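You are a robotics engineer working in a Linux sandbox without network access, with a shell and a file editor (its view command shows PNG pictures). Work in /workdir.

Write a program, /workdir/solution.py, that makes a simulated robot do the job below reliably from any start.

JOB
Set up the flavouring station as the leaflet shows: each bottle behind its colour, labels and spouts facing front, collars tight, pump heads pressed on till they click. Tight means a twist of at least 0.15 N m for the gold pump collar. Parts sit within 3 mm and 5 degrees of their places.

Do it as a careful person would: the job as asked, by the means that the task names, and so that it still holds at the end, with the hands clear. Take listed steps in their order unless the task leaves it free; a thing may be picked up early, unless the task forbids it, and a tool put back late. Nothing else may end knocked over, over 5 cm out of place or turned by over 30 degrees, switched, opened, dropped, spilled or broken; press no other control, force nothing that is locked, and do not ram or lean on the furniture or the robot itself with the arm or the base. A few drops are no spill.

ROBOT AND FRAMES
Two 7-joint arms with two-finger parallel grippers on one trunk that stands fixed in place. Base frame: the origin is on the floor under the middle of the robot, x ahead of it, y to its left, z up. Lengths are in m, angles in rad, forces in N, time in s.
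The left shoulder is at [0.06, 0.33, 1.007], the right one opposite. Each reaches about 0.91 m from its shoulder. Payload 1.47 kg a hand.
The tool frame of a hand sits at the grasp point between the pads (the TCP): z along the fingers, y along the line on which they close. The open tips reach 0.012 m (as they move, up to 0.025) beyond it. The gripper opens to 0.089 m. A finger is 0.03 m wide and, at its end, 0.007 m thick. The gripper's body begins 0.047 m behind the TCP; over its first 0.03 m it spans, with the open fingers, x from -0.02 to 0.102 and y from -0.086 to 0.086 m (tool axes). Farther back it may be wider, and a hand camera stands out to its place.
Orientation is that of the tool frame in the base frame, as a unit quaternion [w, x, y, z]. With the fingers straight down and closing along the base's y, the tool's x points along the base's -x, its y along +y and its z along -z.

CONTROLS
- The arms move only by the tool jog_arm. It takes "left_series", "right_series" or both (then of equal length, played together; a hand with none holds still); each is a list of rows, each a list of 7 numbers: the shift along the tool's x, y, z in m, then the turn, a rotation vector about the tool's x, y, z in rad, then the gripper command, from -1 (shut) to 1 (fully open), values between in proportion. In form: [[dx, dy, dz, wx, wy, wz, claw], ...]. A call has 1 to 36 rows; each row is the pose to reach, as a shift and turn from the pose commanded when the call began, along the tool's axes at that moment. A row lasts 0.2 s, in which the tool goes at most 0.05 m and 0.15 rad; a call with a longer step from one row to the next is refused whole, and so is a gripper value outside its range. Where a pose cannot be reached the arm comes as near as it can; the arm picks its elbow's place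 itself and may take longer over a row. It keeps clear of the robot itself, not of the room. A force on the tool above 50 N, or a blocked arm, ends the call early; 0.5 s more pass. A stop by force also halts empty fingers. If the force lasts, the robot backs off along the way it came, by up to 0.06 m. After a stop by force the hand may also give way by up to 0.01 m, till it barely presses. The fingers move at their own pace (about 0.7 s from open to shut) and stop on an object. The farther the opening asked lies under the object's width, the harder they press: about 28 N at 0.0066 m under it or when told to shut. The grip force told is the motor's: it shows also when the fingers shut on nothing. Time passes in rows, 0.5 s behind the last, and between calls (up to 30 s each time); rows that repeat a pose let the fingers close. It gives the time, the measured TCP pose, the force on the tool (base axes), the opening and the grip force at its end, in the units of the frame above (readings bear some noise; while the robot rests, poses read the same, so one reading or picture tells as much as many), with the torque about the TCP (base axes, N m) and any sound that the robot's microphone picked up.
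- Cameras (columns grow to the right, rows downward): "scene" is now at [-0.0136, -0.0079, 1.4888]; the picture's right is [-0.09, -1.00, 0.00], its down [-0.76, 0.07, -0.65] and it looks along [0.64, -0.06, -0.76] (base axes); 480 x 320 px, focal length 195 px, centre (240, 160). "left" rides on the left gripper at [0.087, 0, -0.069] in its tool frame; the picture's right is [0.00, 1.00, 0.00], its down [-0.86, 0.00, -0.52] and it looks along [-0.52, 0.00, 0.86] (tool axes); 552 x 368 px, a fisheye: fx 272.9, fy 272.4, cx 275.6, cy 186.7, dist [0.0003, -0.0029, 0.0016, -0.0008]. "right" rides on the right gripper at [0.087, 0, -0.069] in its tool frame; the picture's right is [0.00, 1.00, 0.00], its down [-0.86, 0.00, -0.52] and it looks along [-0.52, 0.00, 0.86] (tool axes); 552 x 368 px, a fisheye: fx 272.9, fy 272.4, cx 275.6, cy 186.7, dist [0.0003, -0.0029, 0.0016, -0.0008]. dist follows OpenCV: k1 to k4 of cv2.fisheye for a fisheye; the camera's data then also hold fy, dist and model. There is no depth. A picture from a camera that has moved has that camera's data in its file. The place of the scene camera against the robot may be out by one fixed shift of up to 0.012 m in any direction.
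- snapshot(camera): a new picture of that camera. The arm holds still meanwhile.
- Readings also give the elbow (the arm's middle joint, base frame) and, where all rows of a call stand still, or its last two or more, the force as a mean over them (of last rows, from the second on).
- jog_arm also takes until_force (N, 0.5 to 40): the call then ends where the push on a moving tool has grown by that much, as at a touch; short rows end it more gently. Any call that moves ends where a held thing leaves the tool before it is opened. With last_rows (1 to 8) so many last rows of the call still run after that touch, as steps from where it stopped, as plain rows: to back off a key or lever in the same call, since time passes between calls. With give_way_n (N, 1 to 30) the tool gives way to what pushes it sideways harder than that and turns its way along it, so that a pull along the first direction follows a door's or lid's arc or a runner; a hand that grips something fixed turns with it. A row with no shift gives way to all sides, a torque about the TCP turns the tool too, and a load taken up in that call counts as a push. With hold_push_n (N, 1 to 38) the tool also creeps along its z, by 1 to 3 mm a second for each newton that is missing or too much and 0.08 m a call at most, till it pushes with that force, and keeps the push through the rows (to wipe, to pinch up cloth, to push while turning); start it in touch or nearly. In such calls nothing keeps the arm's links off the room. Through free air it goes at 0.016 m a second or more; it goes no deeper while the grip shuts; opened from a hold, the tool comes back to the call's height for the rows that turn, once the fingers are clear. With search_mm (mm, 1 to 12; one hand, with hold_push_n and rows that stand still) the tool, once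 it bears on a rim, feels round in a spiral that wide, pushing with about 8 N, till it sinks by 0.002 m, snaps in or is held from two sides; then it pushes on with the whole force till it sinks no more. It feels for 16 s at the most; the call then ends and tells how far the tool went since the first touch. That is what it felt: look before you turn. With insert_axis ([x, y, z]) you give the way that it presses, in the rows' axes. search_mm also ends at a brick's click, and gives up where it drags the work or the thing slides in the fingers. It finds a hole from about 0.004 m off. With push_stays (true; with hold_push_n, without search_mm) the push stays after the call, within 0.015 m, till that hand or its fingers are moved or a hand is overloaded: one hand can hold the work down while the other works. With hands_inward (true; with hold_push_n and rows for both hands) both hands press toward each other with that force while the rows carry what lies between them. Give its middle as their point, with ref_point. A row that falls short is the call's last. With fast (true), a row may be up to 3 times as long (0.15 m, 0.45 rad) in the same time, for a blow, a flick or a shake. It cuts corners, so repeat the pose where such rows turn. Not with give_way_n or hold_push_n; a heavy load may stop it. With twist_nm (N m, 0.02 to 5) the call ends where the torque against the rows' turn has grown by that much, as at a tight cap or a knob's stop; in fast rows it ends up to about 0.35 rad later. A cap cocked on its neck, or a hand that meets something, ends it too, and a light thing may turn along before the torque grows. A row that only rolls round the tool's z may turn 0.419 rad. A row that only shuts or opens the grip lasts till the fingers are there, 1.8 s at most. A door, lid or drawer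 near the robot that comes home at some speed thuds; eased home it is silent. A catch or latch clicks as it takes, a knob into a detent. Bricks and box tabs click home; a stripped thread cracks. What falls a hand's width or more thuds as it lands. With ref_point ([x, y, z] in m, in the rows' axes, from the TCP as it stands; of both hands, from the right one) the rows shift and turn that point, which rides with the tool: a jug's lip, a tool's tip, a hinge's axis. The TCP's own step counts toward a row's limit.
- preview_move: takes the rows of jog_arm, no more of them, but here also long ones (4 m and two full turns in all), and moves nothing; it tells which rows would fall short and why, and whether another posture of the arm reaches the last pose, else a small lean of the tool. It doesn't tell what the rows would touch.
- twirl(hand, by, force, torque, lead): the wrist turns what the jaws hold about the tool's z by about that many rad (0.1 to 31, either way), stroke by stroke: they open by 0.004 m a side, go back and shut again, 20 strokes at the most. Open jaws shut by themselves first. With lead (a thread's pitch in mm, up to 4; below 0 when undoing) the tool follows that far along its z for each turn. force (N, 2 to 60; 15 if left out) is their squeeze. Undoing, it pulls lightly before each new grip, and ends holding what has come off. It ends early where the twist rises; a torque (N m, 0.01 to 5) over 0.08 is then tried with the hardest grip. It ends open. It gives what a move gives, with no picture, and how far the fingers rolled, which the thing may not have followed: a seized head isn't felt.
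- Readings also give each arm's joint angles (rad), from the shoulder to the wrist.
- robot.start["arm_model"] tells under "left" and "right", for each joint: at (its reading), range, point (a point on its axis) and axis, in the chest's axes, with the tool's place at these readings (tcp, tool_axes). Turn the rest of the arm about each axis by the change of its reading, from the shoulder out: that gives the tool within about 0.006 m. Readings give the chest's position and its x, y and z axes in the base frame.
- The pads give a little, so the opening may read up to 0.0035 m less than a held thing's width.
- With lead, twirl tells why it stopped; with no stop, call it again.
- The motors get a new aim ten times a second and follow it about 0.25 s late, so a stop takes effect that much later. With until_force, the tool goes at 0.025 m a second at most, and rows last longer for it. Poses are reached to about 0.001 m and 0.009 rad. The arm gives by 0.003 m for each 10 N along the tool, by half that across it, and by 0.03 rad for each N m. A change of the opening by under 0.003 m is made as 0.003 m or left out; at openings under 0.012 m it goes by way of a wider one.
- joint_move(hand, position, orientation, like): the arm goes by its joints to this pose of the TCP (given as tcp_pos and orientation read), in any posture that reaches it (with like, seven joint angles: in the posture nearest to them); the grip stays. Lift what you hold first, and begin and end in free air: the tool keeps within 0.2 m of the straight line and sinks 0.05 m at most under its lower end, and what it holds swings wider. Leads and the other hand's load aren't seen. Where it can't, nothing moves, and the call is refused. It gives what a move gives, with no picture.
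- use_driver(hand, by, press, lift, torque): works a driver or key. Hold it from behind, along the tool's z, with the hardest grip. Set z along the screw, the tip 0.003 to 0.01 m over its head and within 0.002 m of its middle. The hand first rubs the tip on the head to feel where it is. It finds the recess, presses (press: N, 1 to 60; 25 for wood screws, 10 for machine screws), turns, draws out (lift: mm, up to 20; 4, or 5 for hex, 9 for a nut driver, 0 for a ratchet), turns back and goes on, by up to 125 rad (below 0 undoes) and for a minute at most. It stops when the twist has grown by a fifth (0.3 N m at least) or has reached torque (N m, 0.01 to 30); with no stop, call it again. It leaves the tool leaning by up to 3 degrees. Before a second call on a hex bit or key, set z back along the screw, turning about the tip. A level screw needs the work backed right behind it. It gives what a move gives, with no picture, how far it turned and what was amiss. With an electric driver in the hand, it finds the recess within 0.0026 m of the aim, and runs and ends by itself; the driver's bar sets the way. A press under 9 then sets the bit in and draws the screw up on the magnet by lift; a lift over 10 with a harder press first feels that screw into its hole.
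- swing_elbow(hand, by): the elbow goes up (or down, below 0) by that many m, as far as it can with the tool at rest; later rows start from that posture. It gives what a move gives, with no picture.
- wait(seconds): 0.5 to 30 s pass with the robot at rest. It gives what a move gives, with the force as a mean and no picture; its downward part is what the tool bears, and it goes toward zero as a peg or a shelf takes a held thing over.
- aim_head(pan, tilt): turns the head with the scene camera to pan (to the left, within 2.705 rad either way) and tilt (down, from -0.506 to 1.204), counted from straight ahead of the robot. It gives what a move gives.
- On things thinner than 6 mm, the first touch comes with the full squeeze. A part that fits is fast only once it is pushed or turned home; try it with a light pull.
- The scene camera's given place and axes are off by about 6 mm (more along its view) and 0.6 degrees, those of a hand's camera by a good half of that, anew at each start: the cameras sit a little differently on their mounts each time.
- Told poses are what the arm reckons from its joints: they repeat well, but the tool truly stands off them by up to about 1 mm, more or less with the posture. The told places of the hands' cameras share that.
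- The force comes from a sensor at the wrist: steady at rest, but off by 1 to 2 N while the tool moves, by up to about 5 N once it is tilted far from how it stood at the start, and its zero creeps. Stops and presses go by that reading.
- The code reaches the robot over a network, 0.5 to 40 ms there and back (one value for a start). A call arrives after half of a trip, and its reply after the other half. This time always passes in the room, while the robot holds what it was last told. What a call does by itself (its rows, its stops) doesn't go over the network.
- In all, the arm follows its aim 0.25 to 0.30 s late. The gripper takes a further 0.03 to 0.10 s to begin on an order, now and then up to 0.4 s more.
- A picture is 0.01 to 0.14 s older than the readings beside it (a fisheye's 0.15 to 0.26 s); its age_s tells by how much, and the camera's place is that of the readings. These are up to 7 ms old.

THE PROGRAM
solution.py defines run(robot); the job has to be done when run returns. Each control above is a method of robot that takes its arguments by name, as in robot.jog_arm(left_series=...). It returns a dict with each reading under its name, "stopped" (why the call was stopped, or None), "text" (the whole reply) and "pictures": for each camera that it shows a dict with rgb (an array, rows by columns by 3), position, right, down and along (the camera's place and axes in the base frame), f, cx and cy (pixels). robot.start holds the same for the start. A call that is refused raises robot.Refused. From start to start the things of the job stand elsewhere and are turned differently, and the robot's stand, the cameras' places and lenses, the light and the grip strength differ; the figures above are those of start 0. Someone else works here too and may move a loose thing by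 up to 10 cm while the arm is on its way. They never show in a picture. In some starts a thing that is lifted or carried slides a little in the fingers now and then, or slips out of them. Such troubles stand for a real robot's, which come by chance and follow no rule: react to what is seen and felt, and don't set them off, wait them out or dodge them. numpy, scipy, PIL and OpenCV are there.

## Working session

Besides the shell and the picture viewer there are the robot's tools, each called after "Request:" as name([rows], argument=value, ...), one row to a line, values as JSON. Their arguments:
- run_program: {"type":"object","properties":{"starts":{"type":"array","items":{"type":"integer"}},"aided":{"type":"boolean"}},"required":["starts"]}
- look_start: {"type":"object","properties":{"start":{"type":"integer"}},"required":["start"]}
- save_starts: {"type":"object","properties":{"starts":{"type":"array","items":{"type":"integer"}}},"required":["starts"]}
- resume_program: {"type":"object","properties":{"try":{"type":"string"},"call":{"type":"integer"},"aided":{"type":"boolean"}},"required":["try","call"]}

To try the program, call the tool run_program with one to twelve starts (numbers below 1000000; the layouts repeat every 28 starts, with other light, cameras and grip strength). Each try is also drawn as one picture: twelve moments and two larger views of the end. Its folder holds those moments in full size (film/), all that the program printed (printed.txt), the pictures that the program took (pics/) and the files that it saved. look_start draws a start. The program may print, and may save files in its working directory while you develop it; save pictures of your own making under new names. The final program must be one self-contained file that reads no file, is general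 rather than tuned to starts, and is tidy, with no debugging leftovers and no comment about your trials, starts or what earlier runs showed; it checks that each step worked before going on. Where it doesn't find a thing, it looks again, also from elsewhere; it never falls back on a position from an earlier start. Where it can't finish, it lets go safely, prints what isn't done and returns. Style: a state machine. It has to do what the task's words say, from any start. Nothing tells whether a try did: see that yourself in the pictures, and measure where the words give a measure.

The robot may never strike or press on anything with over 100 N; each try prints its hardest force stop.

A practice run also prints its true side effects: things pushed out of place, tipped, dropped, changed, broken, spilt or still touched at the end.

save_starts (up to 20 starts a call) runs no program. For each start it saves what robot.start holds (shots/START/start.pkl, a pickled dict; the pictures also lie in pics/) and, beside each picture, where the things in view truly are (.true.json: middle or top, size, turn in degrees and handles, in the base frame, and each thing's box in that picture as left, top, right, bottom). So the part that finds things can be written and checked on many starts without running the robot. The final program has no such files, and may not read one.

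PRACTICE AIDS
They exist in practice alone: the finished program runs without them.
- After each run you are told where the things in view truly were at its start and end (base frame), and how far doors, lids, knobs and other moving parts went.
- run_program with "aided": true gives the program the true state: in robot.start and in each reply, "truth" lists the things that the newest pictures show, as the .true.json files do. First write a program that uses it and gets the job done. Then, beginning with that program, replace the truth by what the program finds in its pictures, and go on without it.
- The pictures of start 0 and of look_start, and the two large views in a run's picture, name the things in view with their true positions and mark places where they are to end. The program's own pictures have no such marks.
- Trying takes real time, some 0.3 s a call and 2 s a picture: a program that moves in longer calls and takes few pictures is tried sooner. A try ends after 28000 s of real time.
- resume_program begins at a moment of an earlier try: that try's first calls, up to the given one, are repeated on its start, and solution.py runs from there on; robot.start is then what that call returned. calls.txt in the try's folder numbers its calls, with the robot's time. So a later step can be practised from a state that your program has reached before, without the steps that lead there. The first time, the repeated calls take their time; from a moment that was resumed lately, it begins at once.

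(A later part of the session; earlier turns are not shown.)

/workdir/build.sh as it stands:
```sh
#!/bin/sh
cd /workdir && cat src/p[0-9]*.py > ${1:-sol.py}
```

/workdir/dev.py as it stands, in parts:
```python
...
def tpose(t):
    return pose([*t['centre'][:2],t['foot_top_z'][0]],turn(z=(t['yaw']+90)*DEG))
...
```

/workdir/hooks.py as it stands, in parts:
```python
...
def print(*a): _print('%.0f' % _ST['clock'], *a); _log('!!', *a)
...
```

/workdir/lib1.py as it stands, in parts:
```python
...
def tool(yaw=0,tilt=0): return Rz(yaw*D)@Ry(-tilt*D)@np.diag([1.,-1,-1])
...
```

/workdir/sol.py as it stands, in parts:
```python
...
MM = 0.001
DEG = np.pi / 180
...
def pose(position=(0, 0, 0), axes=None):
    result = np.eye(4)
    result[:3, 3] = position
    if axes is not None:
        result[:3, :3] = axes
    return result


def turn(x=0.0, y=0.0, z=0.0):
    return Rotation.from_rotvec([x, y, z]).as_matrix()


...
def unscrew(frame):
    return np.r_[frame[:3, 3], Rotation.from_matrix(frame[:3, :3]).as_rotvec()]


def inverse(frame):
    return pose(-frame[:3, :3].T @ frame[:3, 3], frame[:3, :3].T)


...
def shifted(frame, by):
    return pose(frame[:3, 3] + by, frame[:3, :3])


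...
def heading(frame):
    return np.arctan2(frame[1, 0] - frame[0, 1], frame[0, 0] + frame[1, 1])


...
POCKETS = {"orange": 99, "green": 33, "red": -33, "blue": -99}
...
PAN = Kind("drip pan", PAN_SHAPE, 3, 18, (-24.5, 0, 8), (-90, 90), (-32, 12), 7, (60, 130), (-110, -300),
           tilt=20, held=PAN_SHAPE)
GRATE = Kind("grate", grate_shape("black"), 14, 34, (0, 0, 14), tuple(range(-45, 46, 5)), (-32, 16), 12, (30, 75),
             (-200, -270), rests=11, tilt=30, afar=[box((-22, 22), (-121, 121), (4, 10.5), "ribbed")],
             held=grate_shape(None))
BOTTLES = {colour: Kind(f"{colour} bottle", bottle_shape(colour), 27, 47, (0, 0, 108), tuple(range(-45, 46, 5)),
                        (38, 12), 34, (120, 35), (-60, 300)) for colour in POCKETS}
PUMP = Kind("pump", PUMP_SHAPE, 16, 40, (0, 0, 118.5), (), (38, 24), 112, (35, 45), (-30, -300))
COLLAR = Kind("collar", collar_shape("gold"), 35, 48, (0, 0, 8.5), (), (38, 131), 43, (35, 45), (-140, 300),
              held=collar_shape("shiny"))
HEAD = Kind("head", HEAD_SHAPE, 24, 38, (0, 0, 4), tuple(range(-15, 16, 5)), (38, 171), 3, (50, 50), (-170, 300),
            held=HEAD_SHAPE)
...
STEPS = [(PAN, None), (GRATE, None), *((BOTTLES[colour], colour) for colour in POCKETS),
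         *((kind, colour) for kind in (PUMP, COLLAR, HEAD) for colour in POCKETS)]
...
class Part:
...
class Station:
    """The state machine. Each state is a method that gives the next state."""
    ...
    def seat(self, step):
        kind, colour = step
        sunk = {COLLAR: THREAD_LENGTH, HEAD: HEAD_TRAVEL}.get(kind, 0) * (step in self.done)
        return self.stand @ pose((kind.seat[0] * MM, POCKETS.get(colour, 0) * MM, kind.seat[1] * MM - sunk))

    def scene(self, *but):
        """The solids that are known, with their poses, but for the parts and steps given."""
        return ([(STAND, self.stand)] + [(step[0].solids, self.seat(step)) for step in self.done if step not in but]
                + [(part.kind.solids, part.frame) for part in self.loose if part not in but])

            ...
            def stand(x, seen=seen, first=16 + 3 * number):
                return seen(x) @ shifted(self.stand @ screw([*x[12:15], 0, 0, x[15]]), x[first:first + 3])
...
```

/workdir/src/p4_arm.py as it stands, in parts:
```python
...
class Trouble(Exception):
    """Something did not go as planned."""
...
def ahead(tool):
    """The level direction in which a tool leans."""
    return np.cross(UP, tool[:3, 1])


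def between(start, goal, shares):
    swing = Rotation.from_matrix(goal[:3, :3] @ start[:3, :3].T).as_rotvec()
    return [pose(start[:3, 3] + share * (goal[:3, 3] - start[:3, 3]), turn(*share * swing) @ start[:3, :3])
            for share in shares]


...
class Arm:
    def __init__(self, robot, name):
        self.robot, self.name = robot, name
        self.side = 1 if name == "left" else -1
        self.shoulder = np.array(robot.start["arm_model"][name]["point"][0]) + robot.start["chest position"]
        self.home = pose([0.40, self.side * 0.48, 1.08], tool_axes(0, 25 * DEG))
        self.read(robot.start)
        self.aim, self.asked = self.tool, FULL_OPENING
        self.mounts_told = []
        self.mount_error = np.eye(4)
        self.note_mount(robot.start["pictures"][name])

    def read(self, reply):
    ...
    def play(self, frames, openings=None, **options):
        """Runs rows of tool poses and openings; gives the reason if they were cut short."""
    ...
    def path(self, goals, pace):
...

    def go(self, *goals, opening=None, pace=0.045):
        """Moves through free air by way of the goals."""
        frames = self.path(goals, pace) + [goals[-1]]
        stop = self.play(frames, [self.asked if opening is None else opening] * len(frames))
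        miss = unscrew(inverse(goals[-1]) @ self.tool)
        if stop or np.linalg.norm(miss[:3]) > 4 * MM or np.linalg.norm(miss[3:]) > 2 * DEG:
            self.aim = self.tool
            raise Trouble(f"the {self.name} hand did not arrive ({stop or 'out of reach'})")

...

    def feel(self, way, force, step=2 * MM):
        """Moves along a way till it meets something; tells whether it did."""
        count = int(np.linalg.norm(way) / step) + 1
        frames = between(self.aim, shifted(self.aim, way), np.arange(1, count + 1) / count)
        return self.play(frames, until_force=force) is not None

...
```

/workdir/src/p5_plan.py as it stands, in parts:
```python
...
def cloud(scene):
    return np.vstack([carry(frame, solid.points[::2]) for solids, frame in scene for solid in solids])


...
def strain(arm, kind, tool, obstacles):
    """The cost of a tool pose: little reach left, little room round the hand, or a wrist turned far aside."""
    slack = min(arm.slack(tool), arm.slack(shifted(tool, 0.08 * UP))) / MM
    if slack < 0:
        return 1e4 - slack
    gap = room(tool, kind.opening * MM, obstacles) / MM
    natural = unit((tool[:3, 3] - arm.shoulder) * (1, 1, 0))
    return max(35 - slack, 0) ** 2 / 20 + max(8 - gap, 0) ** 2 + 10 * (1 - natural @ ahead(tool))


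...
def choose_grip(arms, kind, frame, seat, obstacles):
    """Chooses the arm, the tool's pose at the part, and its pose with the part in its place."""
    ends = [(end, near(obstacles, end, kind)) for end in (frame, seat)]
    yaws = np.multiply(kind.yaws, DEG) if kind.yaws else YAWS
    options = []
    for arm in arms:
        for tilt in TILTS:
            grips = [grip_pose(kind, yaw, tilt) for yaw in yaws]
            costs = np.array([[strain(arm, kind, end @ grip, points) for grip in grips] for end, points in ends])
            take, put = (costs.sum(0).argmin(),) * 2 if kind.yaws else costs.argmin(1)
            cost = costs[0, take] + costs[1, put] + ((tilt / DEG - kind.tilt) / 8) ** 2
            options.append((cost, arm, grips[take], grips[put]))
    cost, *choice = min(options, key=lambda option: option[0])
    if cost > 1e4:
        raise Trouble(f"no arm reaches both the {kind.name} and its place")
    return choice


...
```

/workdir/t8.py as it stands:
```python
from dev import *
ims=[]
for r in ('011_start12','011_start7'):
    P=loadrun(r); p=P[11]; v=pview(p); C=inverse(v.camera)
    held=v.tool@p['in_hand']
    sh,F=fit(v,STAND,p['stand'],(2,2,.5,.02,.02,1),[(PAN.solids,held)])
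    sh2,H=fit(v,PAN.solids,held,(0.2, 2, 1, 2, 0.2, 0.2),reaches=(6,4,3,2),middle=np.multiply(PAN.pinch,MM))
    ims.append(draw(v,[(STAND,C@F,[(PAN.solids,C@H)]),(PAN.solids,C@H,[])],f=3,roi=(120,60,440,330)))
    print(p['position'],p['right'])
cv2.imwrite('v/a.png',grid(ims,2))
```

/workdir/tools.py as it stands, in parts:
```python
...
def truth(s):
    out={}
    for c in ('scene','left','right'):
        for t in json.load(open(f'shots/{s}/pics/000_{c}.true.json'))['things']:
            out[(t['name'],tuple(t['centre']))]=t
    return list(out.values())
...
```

View /workdir/v/a.png

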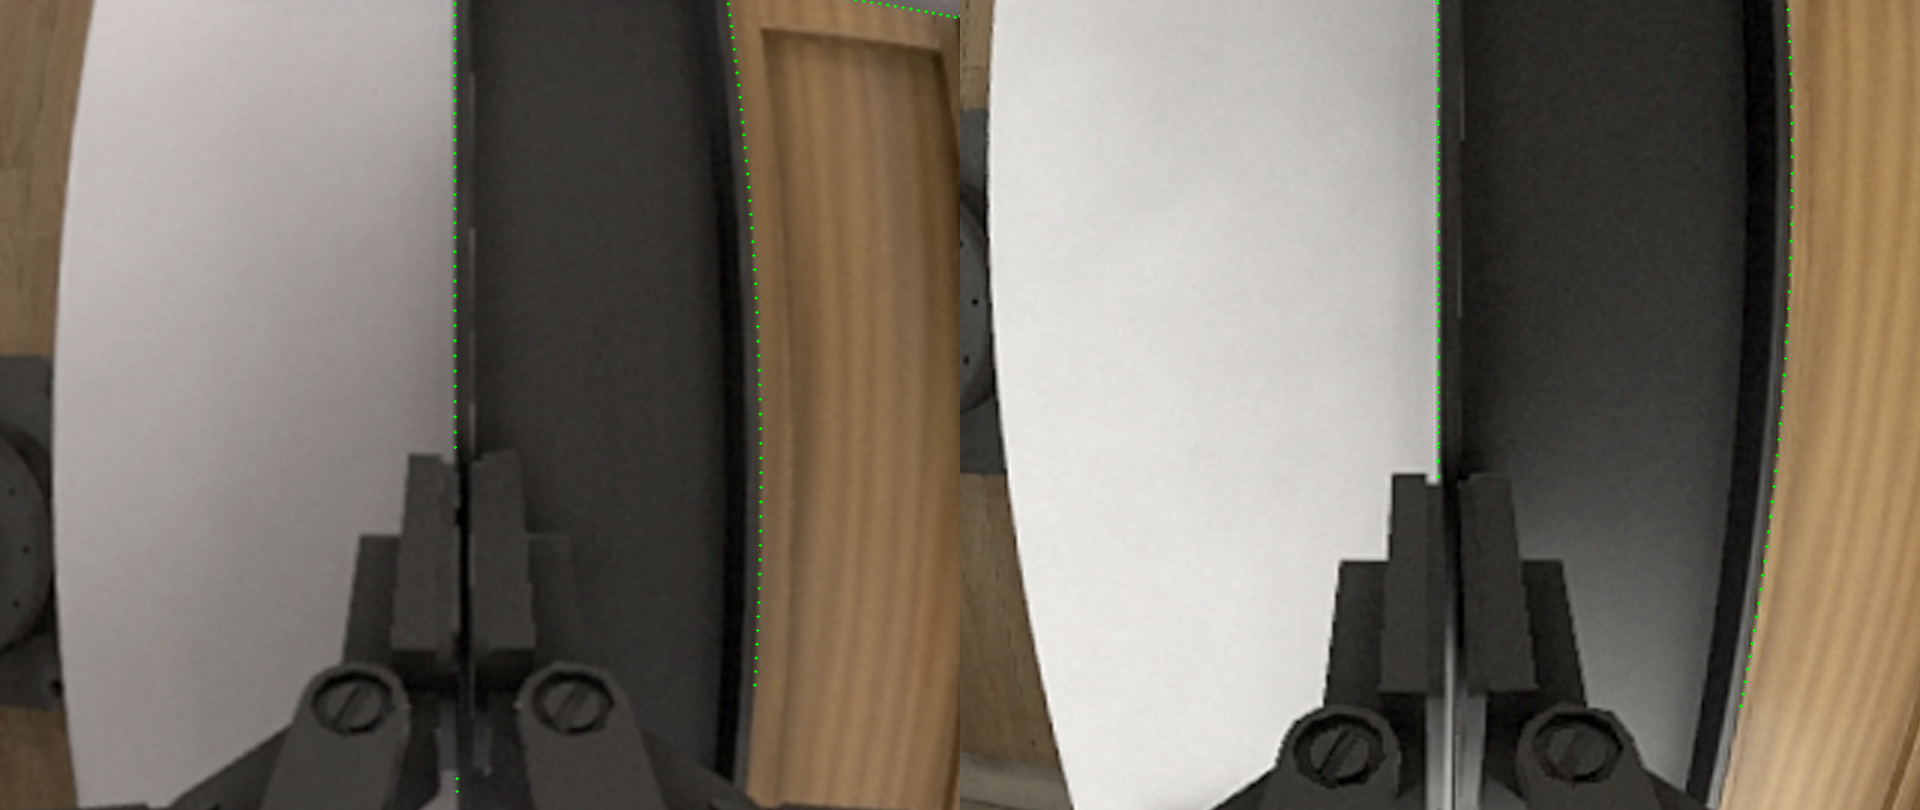

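```bash
cd /workdir; sed -i 's/f=3,roi=(120,60,440,330)/f=2,roi=(80,0,500,330)/' t8.py; python3 t8.py
```

```text
[0.61 0.13 0.94] [ 1. -0. -0.]
[0.61 0.07 0.93] [1.   0.01 0.01]
```

View /workdir/v/a.png

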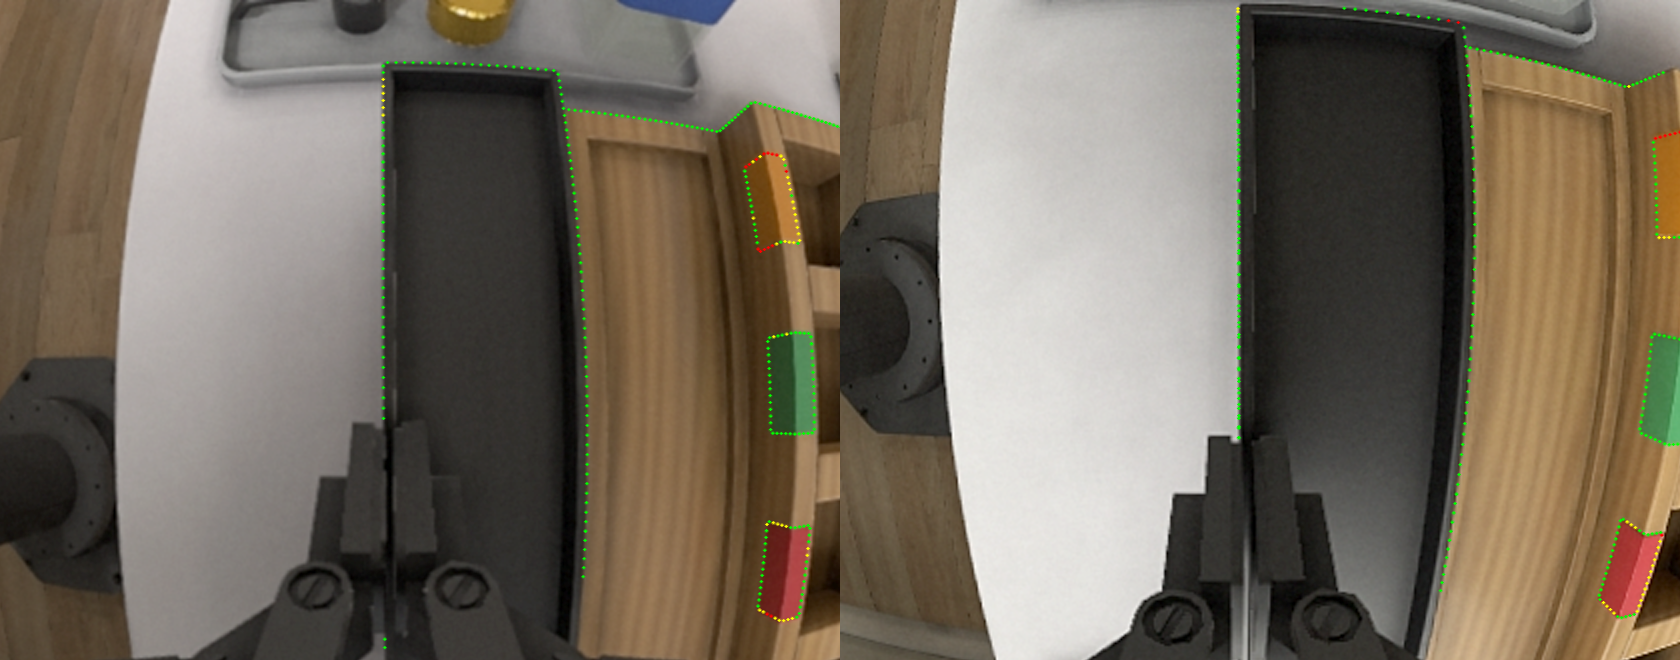

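```bash
cd /workdir; python3 - <<'E'
import re
s=open('src/p4_arm.py').read()
old=s[s.index("    def go(self"):s.index("    def feel(self")]
new='''    def miss(self, goal):
        """How far, and by what angle, the tool is from a pose."""
        return np.linalg.norm(unscrew(inverse(goal) @ self.tool).reshape(2, 3), axis=1)

    def go(self, *goals, opening=None, pace=0.045, within=3 * MM):
        """Moves through free air by way of the goals, and corrects its aim by the readings."""
        frames = self.path(goals, pace) + [goals[-1]]
        for _ in range(3):
            stop = self.play(frames, [self.asked if opening is None else opening] * len(frames))
            if stop:
                raise Trouble(f"the {self.name} hand was stopped: {stop}")
            way, angle = self.miss(goals[-1])
            self.aim = between(self.aim, self.tool, [0.5])[0]
            if way < within and angle < 6 * within:
                return
            frames = self.path(goals[-1:], pace)
        if way > 3 * MM or angle > 2 * DEG:
            self.aim = self.tool
            raise Trouble(f"the {self.name} hand does not reach its goal")

'''
s=s.replace(old,new)
s=s.replace("        self.mount_error = np.eye(4)\n","        self.mount_error = np.eye(4)\n        self.handicap = 0        # grows with each setback in a step, so that the other arm gets its turn\n")
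open('src/p4_arm.py','w').write(s)

s=open('src/p5_plan.py').read()
s=s.replace('''    """The cost of a tool pose: little reach left, little room round the hand, or a wrist turned far aside."""''','''    """The cost of a tool pose: little reach left, little room round the hand, a wrist turned far aside,
    or an arm across the robot's chest."""''')
s=s.replace("    return max(35 - slack, 0) ** 2 / 20 + max(8 - gap, 0) ** 2 + 10 * (1 - natural @ ahead(tool))",
"    across = max(-arm.side * tool[1, 3] / MM, 0)\n    return max(35 - slack, 0) ** 2 / 20 + max(8 - gap, 0) ** 2 + 10 * (1 - natural @ ahead(tool)) + (across / 50) ** 2")
s=s.replace("+ ((tilt / DEG - kind.tilt) / 8) ** 2\n","+ ((tilt / DEG - kind.tilt) / 8) ** 2 + arm.handicap\n")
open('src/p5_plan.py','w').write(s)
E
cat > t9.py <<'E'
# planner on all layouts
from dev import *
class FA:
    def __init__(s,side): s.side=side; s.shoulder=np.array([.06,side*.33,1.007]); s.handicap=0; s.name='LR'[side<0]
    slack=Arm.slack
arms=[FA(1),FA(-1)]
import sys
seen=set()
for st in range(28):
    T=truth(st); g=lambda n:sorted([t for t in T if n in t['name']],key=lambda t:-t['centre'][1])
    S0=Station.__new__(Station); S0.stand=tpose(g('syrup stand')[0]); S0.done=[]
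    key=tuple(S0.stand[:2,3].round(3))+tuple(g('caramel')[0]['centre'][:2])+tuple(g('tube')[0]['centre'][:2])
    if key in seen: continue
    seen.add(key)
    loose=[Part(PAN,tpose(g('drip pan')[0])),Part(GRATE,tpose(g('grate')[0]))]
    for c,n in zip(POCKETS,('caramel','mint','cherry','blueberry')): loose.append(Part(BOTTLES[c],tpose(g(n)[0])))
    loose+=[Part(PUMP,tpose(t)) for t in g('tube')]+[Part(COLLAR,tpose(t)) for t in g('collar')]
    loose+=[Part(HEAD,shifted(tpose(t),(-.0455,0,0))) for t in g('collar')]
    for q in loose:
        if abs(heading(q.frame))>2: q.frame=q.frame@pose(axes=turn(z=np.pi))
    S0.loose=loose; out=[]
    for step in STEPS:
        part=max([q for q in S0.loose if q.kind is step[0]],key=lambda q:q.frame[1,3]); fr=part.frame if part.kind.yaws else pose(part.frame[:3,3])
        try:
            a,gr,put=choose_grip(arms,part.kind,fr,S0.seat(step),cloud(S0.scene(part)))
            out.append('%s%d:%d/%d'%(a.name,round(np.arccos(-gr[2,2])/DEG),a.slack(fr@gr)*1e3,a.slack(S0.seat(step)@put)*1e3))
        except Trouble: out.append('XXX')
        S0.loose.remove(part); S0.done.append(step)
    print(st,key[:2],' '.join(out))
E
./build.sh; time python3 t9.py
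```

```text
0 (np.float64(0.64), np.float64(-0.095)) R20:230/178 R30:42/226 L35:168/149 L35:172/117 L35:186/80 R35:148/215 R35:173/146 R35:173/175 R35:181/198 R35:198/215 L35:82/150 L35:88/116 L35:107/80 R35:205/215 L35:42/141 L35:44/105 L35:64/65 R35:221/208
1 (np.float64(0.64), np.float64(0.055)) R20:198/117 R25:47/131 L35:172/203 L35:153/182 L35:148/158 L35:150/127 L35:122/206 R35:166/103 R35:160/138 R35:163/168 L35:87/206 L35:68/185 L35:60/158 L35:66/126 L35:52/189 L35:38/176 L30:41/129 L30:41/96
2 (np.float64(0.64), np.float64(-0.095)) R20:225/178 R25:53/214 L35:149/149 L35:155/117 L35:170/80 R35:133/215 R35:151/146 R35:156/175 R35:169/198 R35:190/215 L35:64/150 L35:72/116 L35:92/80 R35:191/215 L30:43/121 L30:47/86 L35:50/65 R35:209/208
3 (np.float64(0.74), np.float64(0.055)) R25:157/38 R35:109/86 L35:176/109 L35:189/90 L35:193/67 L40:203/58 R55:204/39 R45:219/52 R35:192/50 R35:189/77 L35:199/110 L35:186/92 L35:182/68 L40:169/58 L35:161/100 L35:144/82 L35:138/60 L40:125/50
4 (np.float64(0.64), np.float64(0.055)) R20:210/117 R30:45/145 L35:186/203 L35:170/182 L35:168/158 L35:172/127 L35:114/206 R35:183/103 R35:174/138 R35:173/168 L35:103/206 L35:86/185 L35:82/158 L35:89/126 L35:69/193 L35:47/172 L35:42/149 L35:45/115
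5 (np.float64(0.69), np.float64(0.105)) R20:202/48 R35:83/95 L35:211/166 L35:228/154 L35:218/133 L35:216/107 L35:104/169 R40:219/52 R35:226/70 R35:219/102 L35:166/169 L35:145/154 L35:133/133 L35:133/107 L35:131/157 L35:105/142 L35:94/125 L35:91/99
6 (np.float64(0.74), np.float64(0.055)) R25:169/38 R35:104/86 L35:176/109 L35:189/90 L35:193/67 L40:203/58 L40:43/128 R45:223/52 R35:200/50 R35:201/77 L35:199/110 L35:186/92 L35:182/68 L40:169/58 L35:161/100 L35:144/82 L35:138/60 L40:125/50
7 (np.float64(0.74), np.float64(0.005)) R20:152/50 R35:91/114 L35:187/96 L35:196/74 L35:198/47 L45:221/47 R45:205/44 R40:200/60 R35:186/71 R35:182/94 L35:186/97 L35:177/75 L35:176/48 L45:150/48 L35:150/88 L35:137/66 L40:116/58 L50:92/54
8 (np.float64(0.64), np.float64(0.005)) R20:192/141 R25:35/162 L35:177/188 L35:165/163 L35:163/133 L35:175/101 R35:165/94 R35:153/130 R35:150/161 R35:156/187 L35:91/191 L35:79/165 L35:79/134 L35:92/99 L35:57/179 L35:41/154 L35:37/124 L35:48/86
9 (np.float64(0.64), np.float64(0.055)) R20:209/117 R30:37/145 L35:173/203 L35:161/185 L35:156/158 L35:162/127 R35:191/65 R35:176/103 R35:171/138 R35:172/168 L35:90/206 L35:74/185 L35:71/158 L35:80/126 L35:56/193 L35:34/172 L30:49/129 L35:35/115
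10 (np.float64(0.74), np.float64(0.105)) R35:154/33 L35:218/163 L35:166/118 L35:187/104 L35:199/84 L35:200/63 L35:63/120 R50:211/39 R40:197/45 R35:186/57 L35:211/120 L35:189/106 L35:175/87 L35:173/62 L35:177/110 L35:151/96 L35:134/77 L35:133/55
11 (np.float64(0.69), np.float64(-0.045)) R20:194/114 R30:84/163 L35:198/126 L35:199/98 L35:208/67 L40:208/49 R35:227/79 R35:221/110 R35:223/135 R35:223/155 L35:114/126 L35:116/99 L35:128/66 L40:132/46 L35:74/117 L35:73/90 L35:83/56 L45:75/50
12 (np.float64(0.74), np.float64(0.105)) R35:157/33 R40:68/79 L35:169/118 L35:184/107 L35:194/87 L35:195/63 L40:58/138 R50:212/39 R40:209/45 R35:193/57 L35:208/120 L35:189/106 L35:179/87 L35:179/62 L35:171/110 L35:148/96 L35:139/79 L35:137/55
13 (np.float64(0.732), np.float64(0.056)) R25:154/45 R40:87/114 L35:186/116 L35:201/98 L35:208/75 L35:204/47 L40:51/136 R40:194/43 R35:185/57 R35:186/84 L35:189/118 L35:173/100 L35:167/76 L35:172/48 L35:153/108 L35:133/90 L35:124/67 L40:110/57
14 (np.float64(0.64), np.float64(0.005)) R20:211/141 R25:45/162 L35:176/188 L35:166/163 L35:170/135 L35:181/101 R35:179/94 R35:169/130 R35:168/161 R35:177/187 L35:91/191 L35:82/165 L35:85/134 L35:100/99 L35:55/179 L35:41/154 L35:42/124 L35:56/86
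15 (np.float64(0.69), np.float64(-0.045)) R20:206/114 R30:72/163 L35:197/126 L35:197/98 L35:206/67 L40:205/49 R35:216/79 R35:209/110 R35:211/135 R35:221/155 L35:113/126 L35:114/99 L35:126/66 L40:129/46 L35:74/117 L35:72/90 L35:81/56 R35:159/150
16 (np.float64(0.74), np.float64(-0.045)) R20:145/67 R30:118/119 L35:210/80 L35:212/54 L40:219/43 R40:56/125 R40:218/53 R35:200/64 R35:191/89 R35:175/108 L35:163/80 L35:162/55 L45:135/56 R35:97/108 L35:124/73 L40:102/65 L45:91/49 R35:117/102
17 (np.float64(0.74), np.float64(0.055)) R25:176/38 R35:97/86 L35:176/109 L35:189/90 L35:193/67 L40:203/58 L40:59/128 R45:215/52 R35:207/50 R35:208/77 L35:199/110 L35:186/92 L35:182/68 L40:169/58 L35:161/100 L35:144/82 L35:138/60 L40:125/50
18 (np.float64(0.64), np.float64(0.055)) R20:190/117 R30:52/145 L35:182/203 L35:164/182 L35:158/158 L35:159/127 R35:186/65 R35:166/103 R35:155/138 R35:152/168 L35:99/206 L35:79/185 L35:71/158 L35:74/126 L35:69/193 L35:42/172 L35:34/149 L30:51/96
19 (np.float64(0.74), np.float64(-0.044)) R20:160/69 R30:124/116 L35:211/75 L35:216/52 L40:226/43 L50:207/38 R40:219/50 R35:205/64 R35:201/90 R35:189/111 L35:163/77 L35:159/53 L40:145/42 L50:128/37 L35:123/68 L40:98/62 L45:85/51 R35:110/106
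20 (np.float64(0.69), np.float64(0.005)) R20:201/95 R35:60/156 L35:223/142 L35:215/119 L35:216/90 L35:227/60 R35:221/53 R35:224/87 R35:221/116 R35:225/141 L35:140/144 L35:132/120 L35:135/91 L35:148/57 L35:102/134 L35:91/111 L35:91/83 L40:85/65
21 (np.float64(0.74), np.float64(-0.045)) R20:160/67 R30:120/119 L35:190/80 L35:191/54 L40:197/43 R40:55/125 R40:211/53 R35:199/64 R35:198/89 R35:189/108 L35:183/80 L35:182/55 L45:155/56 R35:97/108 L35:144/73 L40:123/65 L45:112/49 R35:118/102
22 (np.float64(0.64), np.float64(0.005)) R20:213/141 R30:33/177 L35:161/188 L35:153/163 L35:158/135 L35:171/101 R35:185/94 R35:173/130 R35:171/161 R35:177/187 L35:76/191 L35:69/165 L35:74/134 L35:90/99 L35:40/179 L30:47/134 L30:49/104 L35:47/86
23 (np.float64(0.69), np.float64(0.105)) R20:211/48 R40:39/118 L35:217/166 L35:215/151 L35:199/130 L35:196/107 L35:95/169 R40:211/52 R35:218/70 R35:211/102 L35:159/169 L35:133/154 L35:117/133 L35:111/107 L35:130/157 L35:98/142 L35:77/122 L35:72/99
24 (np.float64(0.74), np.float64(0.005)) R20:152/50 R35:114/114 L35:190/93 L35:199/74 L35:203/47 L45:219/47 R45:205/44 R40:200/60 R35:186/71 R35:182/94 L35:185/97 L35:172/75 L35:169/48 L45:141/48 L35:147/85 L35:135/66 L40:111/58 L50:84/54
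25 (np.float64(0.64), np.float64(0.005)) R20:213/141 R20:42/145 L35:163/188 L35:152/163 L35:156/135 L35:167/101 R35:187/94 R35:176/130 R35:172/161 R35:177/187 L35:77/191 L35:67/165 L35:70/134 L35:85/99 L35:43/179 L35:33/157 L30:46/104 L35:40/86
26 (np.float64(0.64), np.float64(0.105)) R20:194/90 R30:45/111 L35:200/214 L35:182/201 L35:169/178 L35:167/150 L35:136/217 R35:177/74 R35:162/112 R35:154/146 L35:119/218 L35:96/201 L35:83/179 L35:83/151 L35:88/204 L35:59/188 L35:46/169 L35:41/142
27 (np.float64(0.69), np.float64(0.105)) R20:217/48 R35:64/95 L35:203/166 L35:228/151 L35:209/130 L35:199/104 L35:111/169 R40:202/52 R35:211/70 R35:206/102 L35:174/169 L35:145/154 L35:125/133 L35:116/107 L35:141/153 L35:113/142 L35:87/122 L35:75/96
real	3m42.900s
user	3m41.469s
sys	0m1.380s
```

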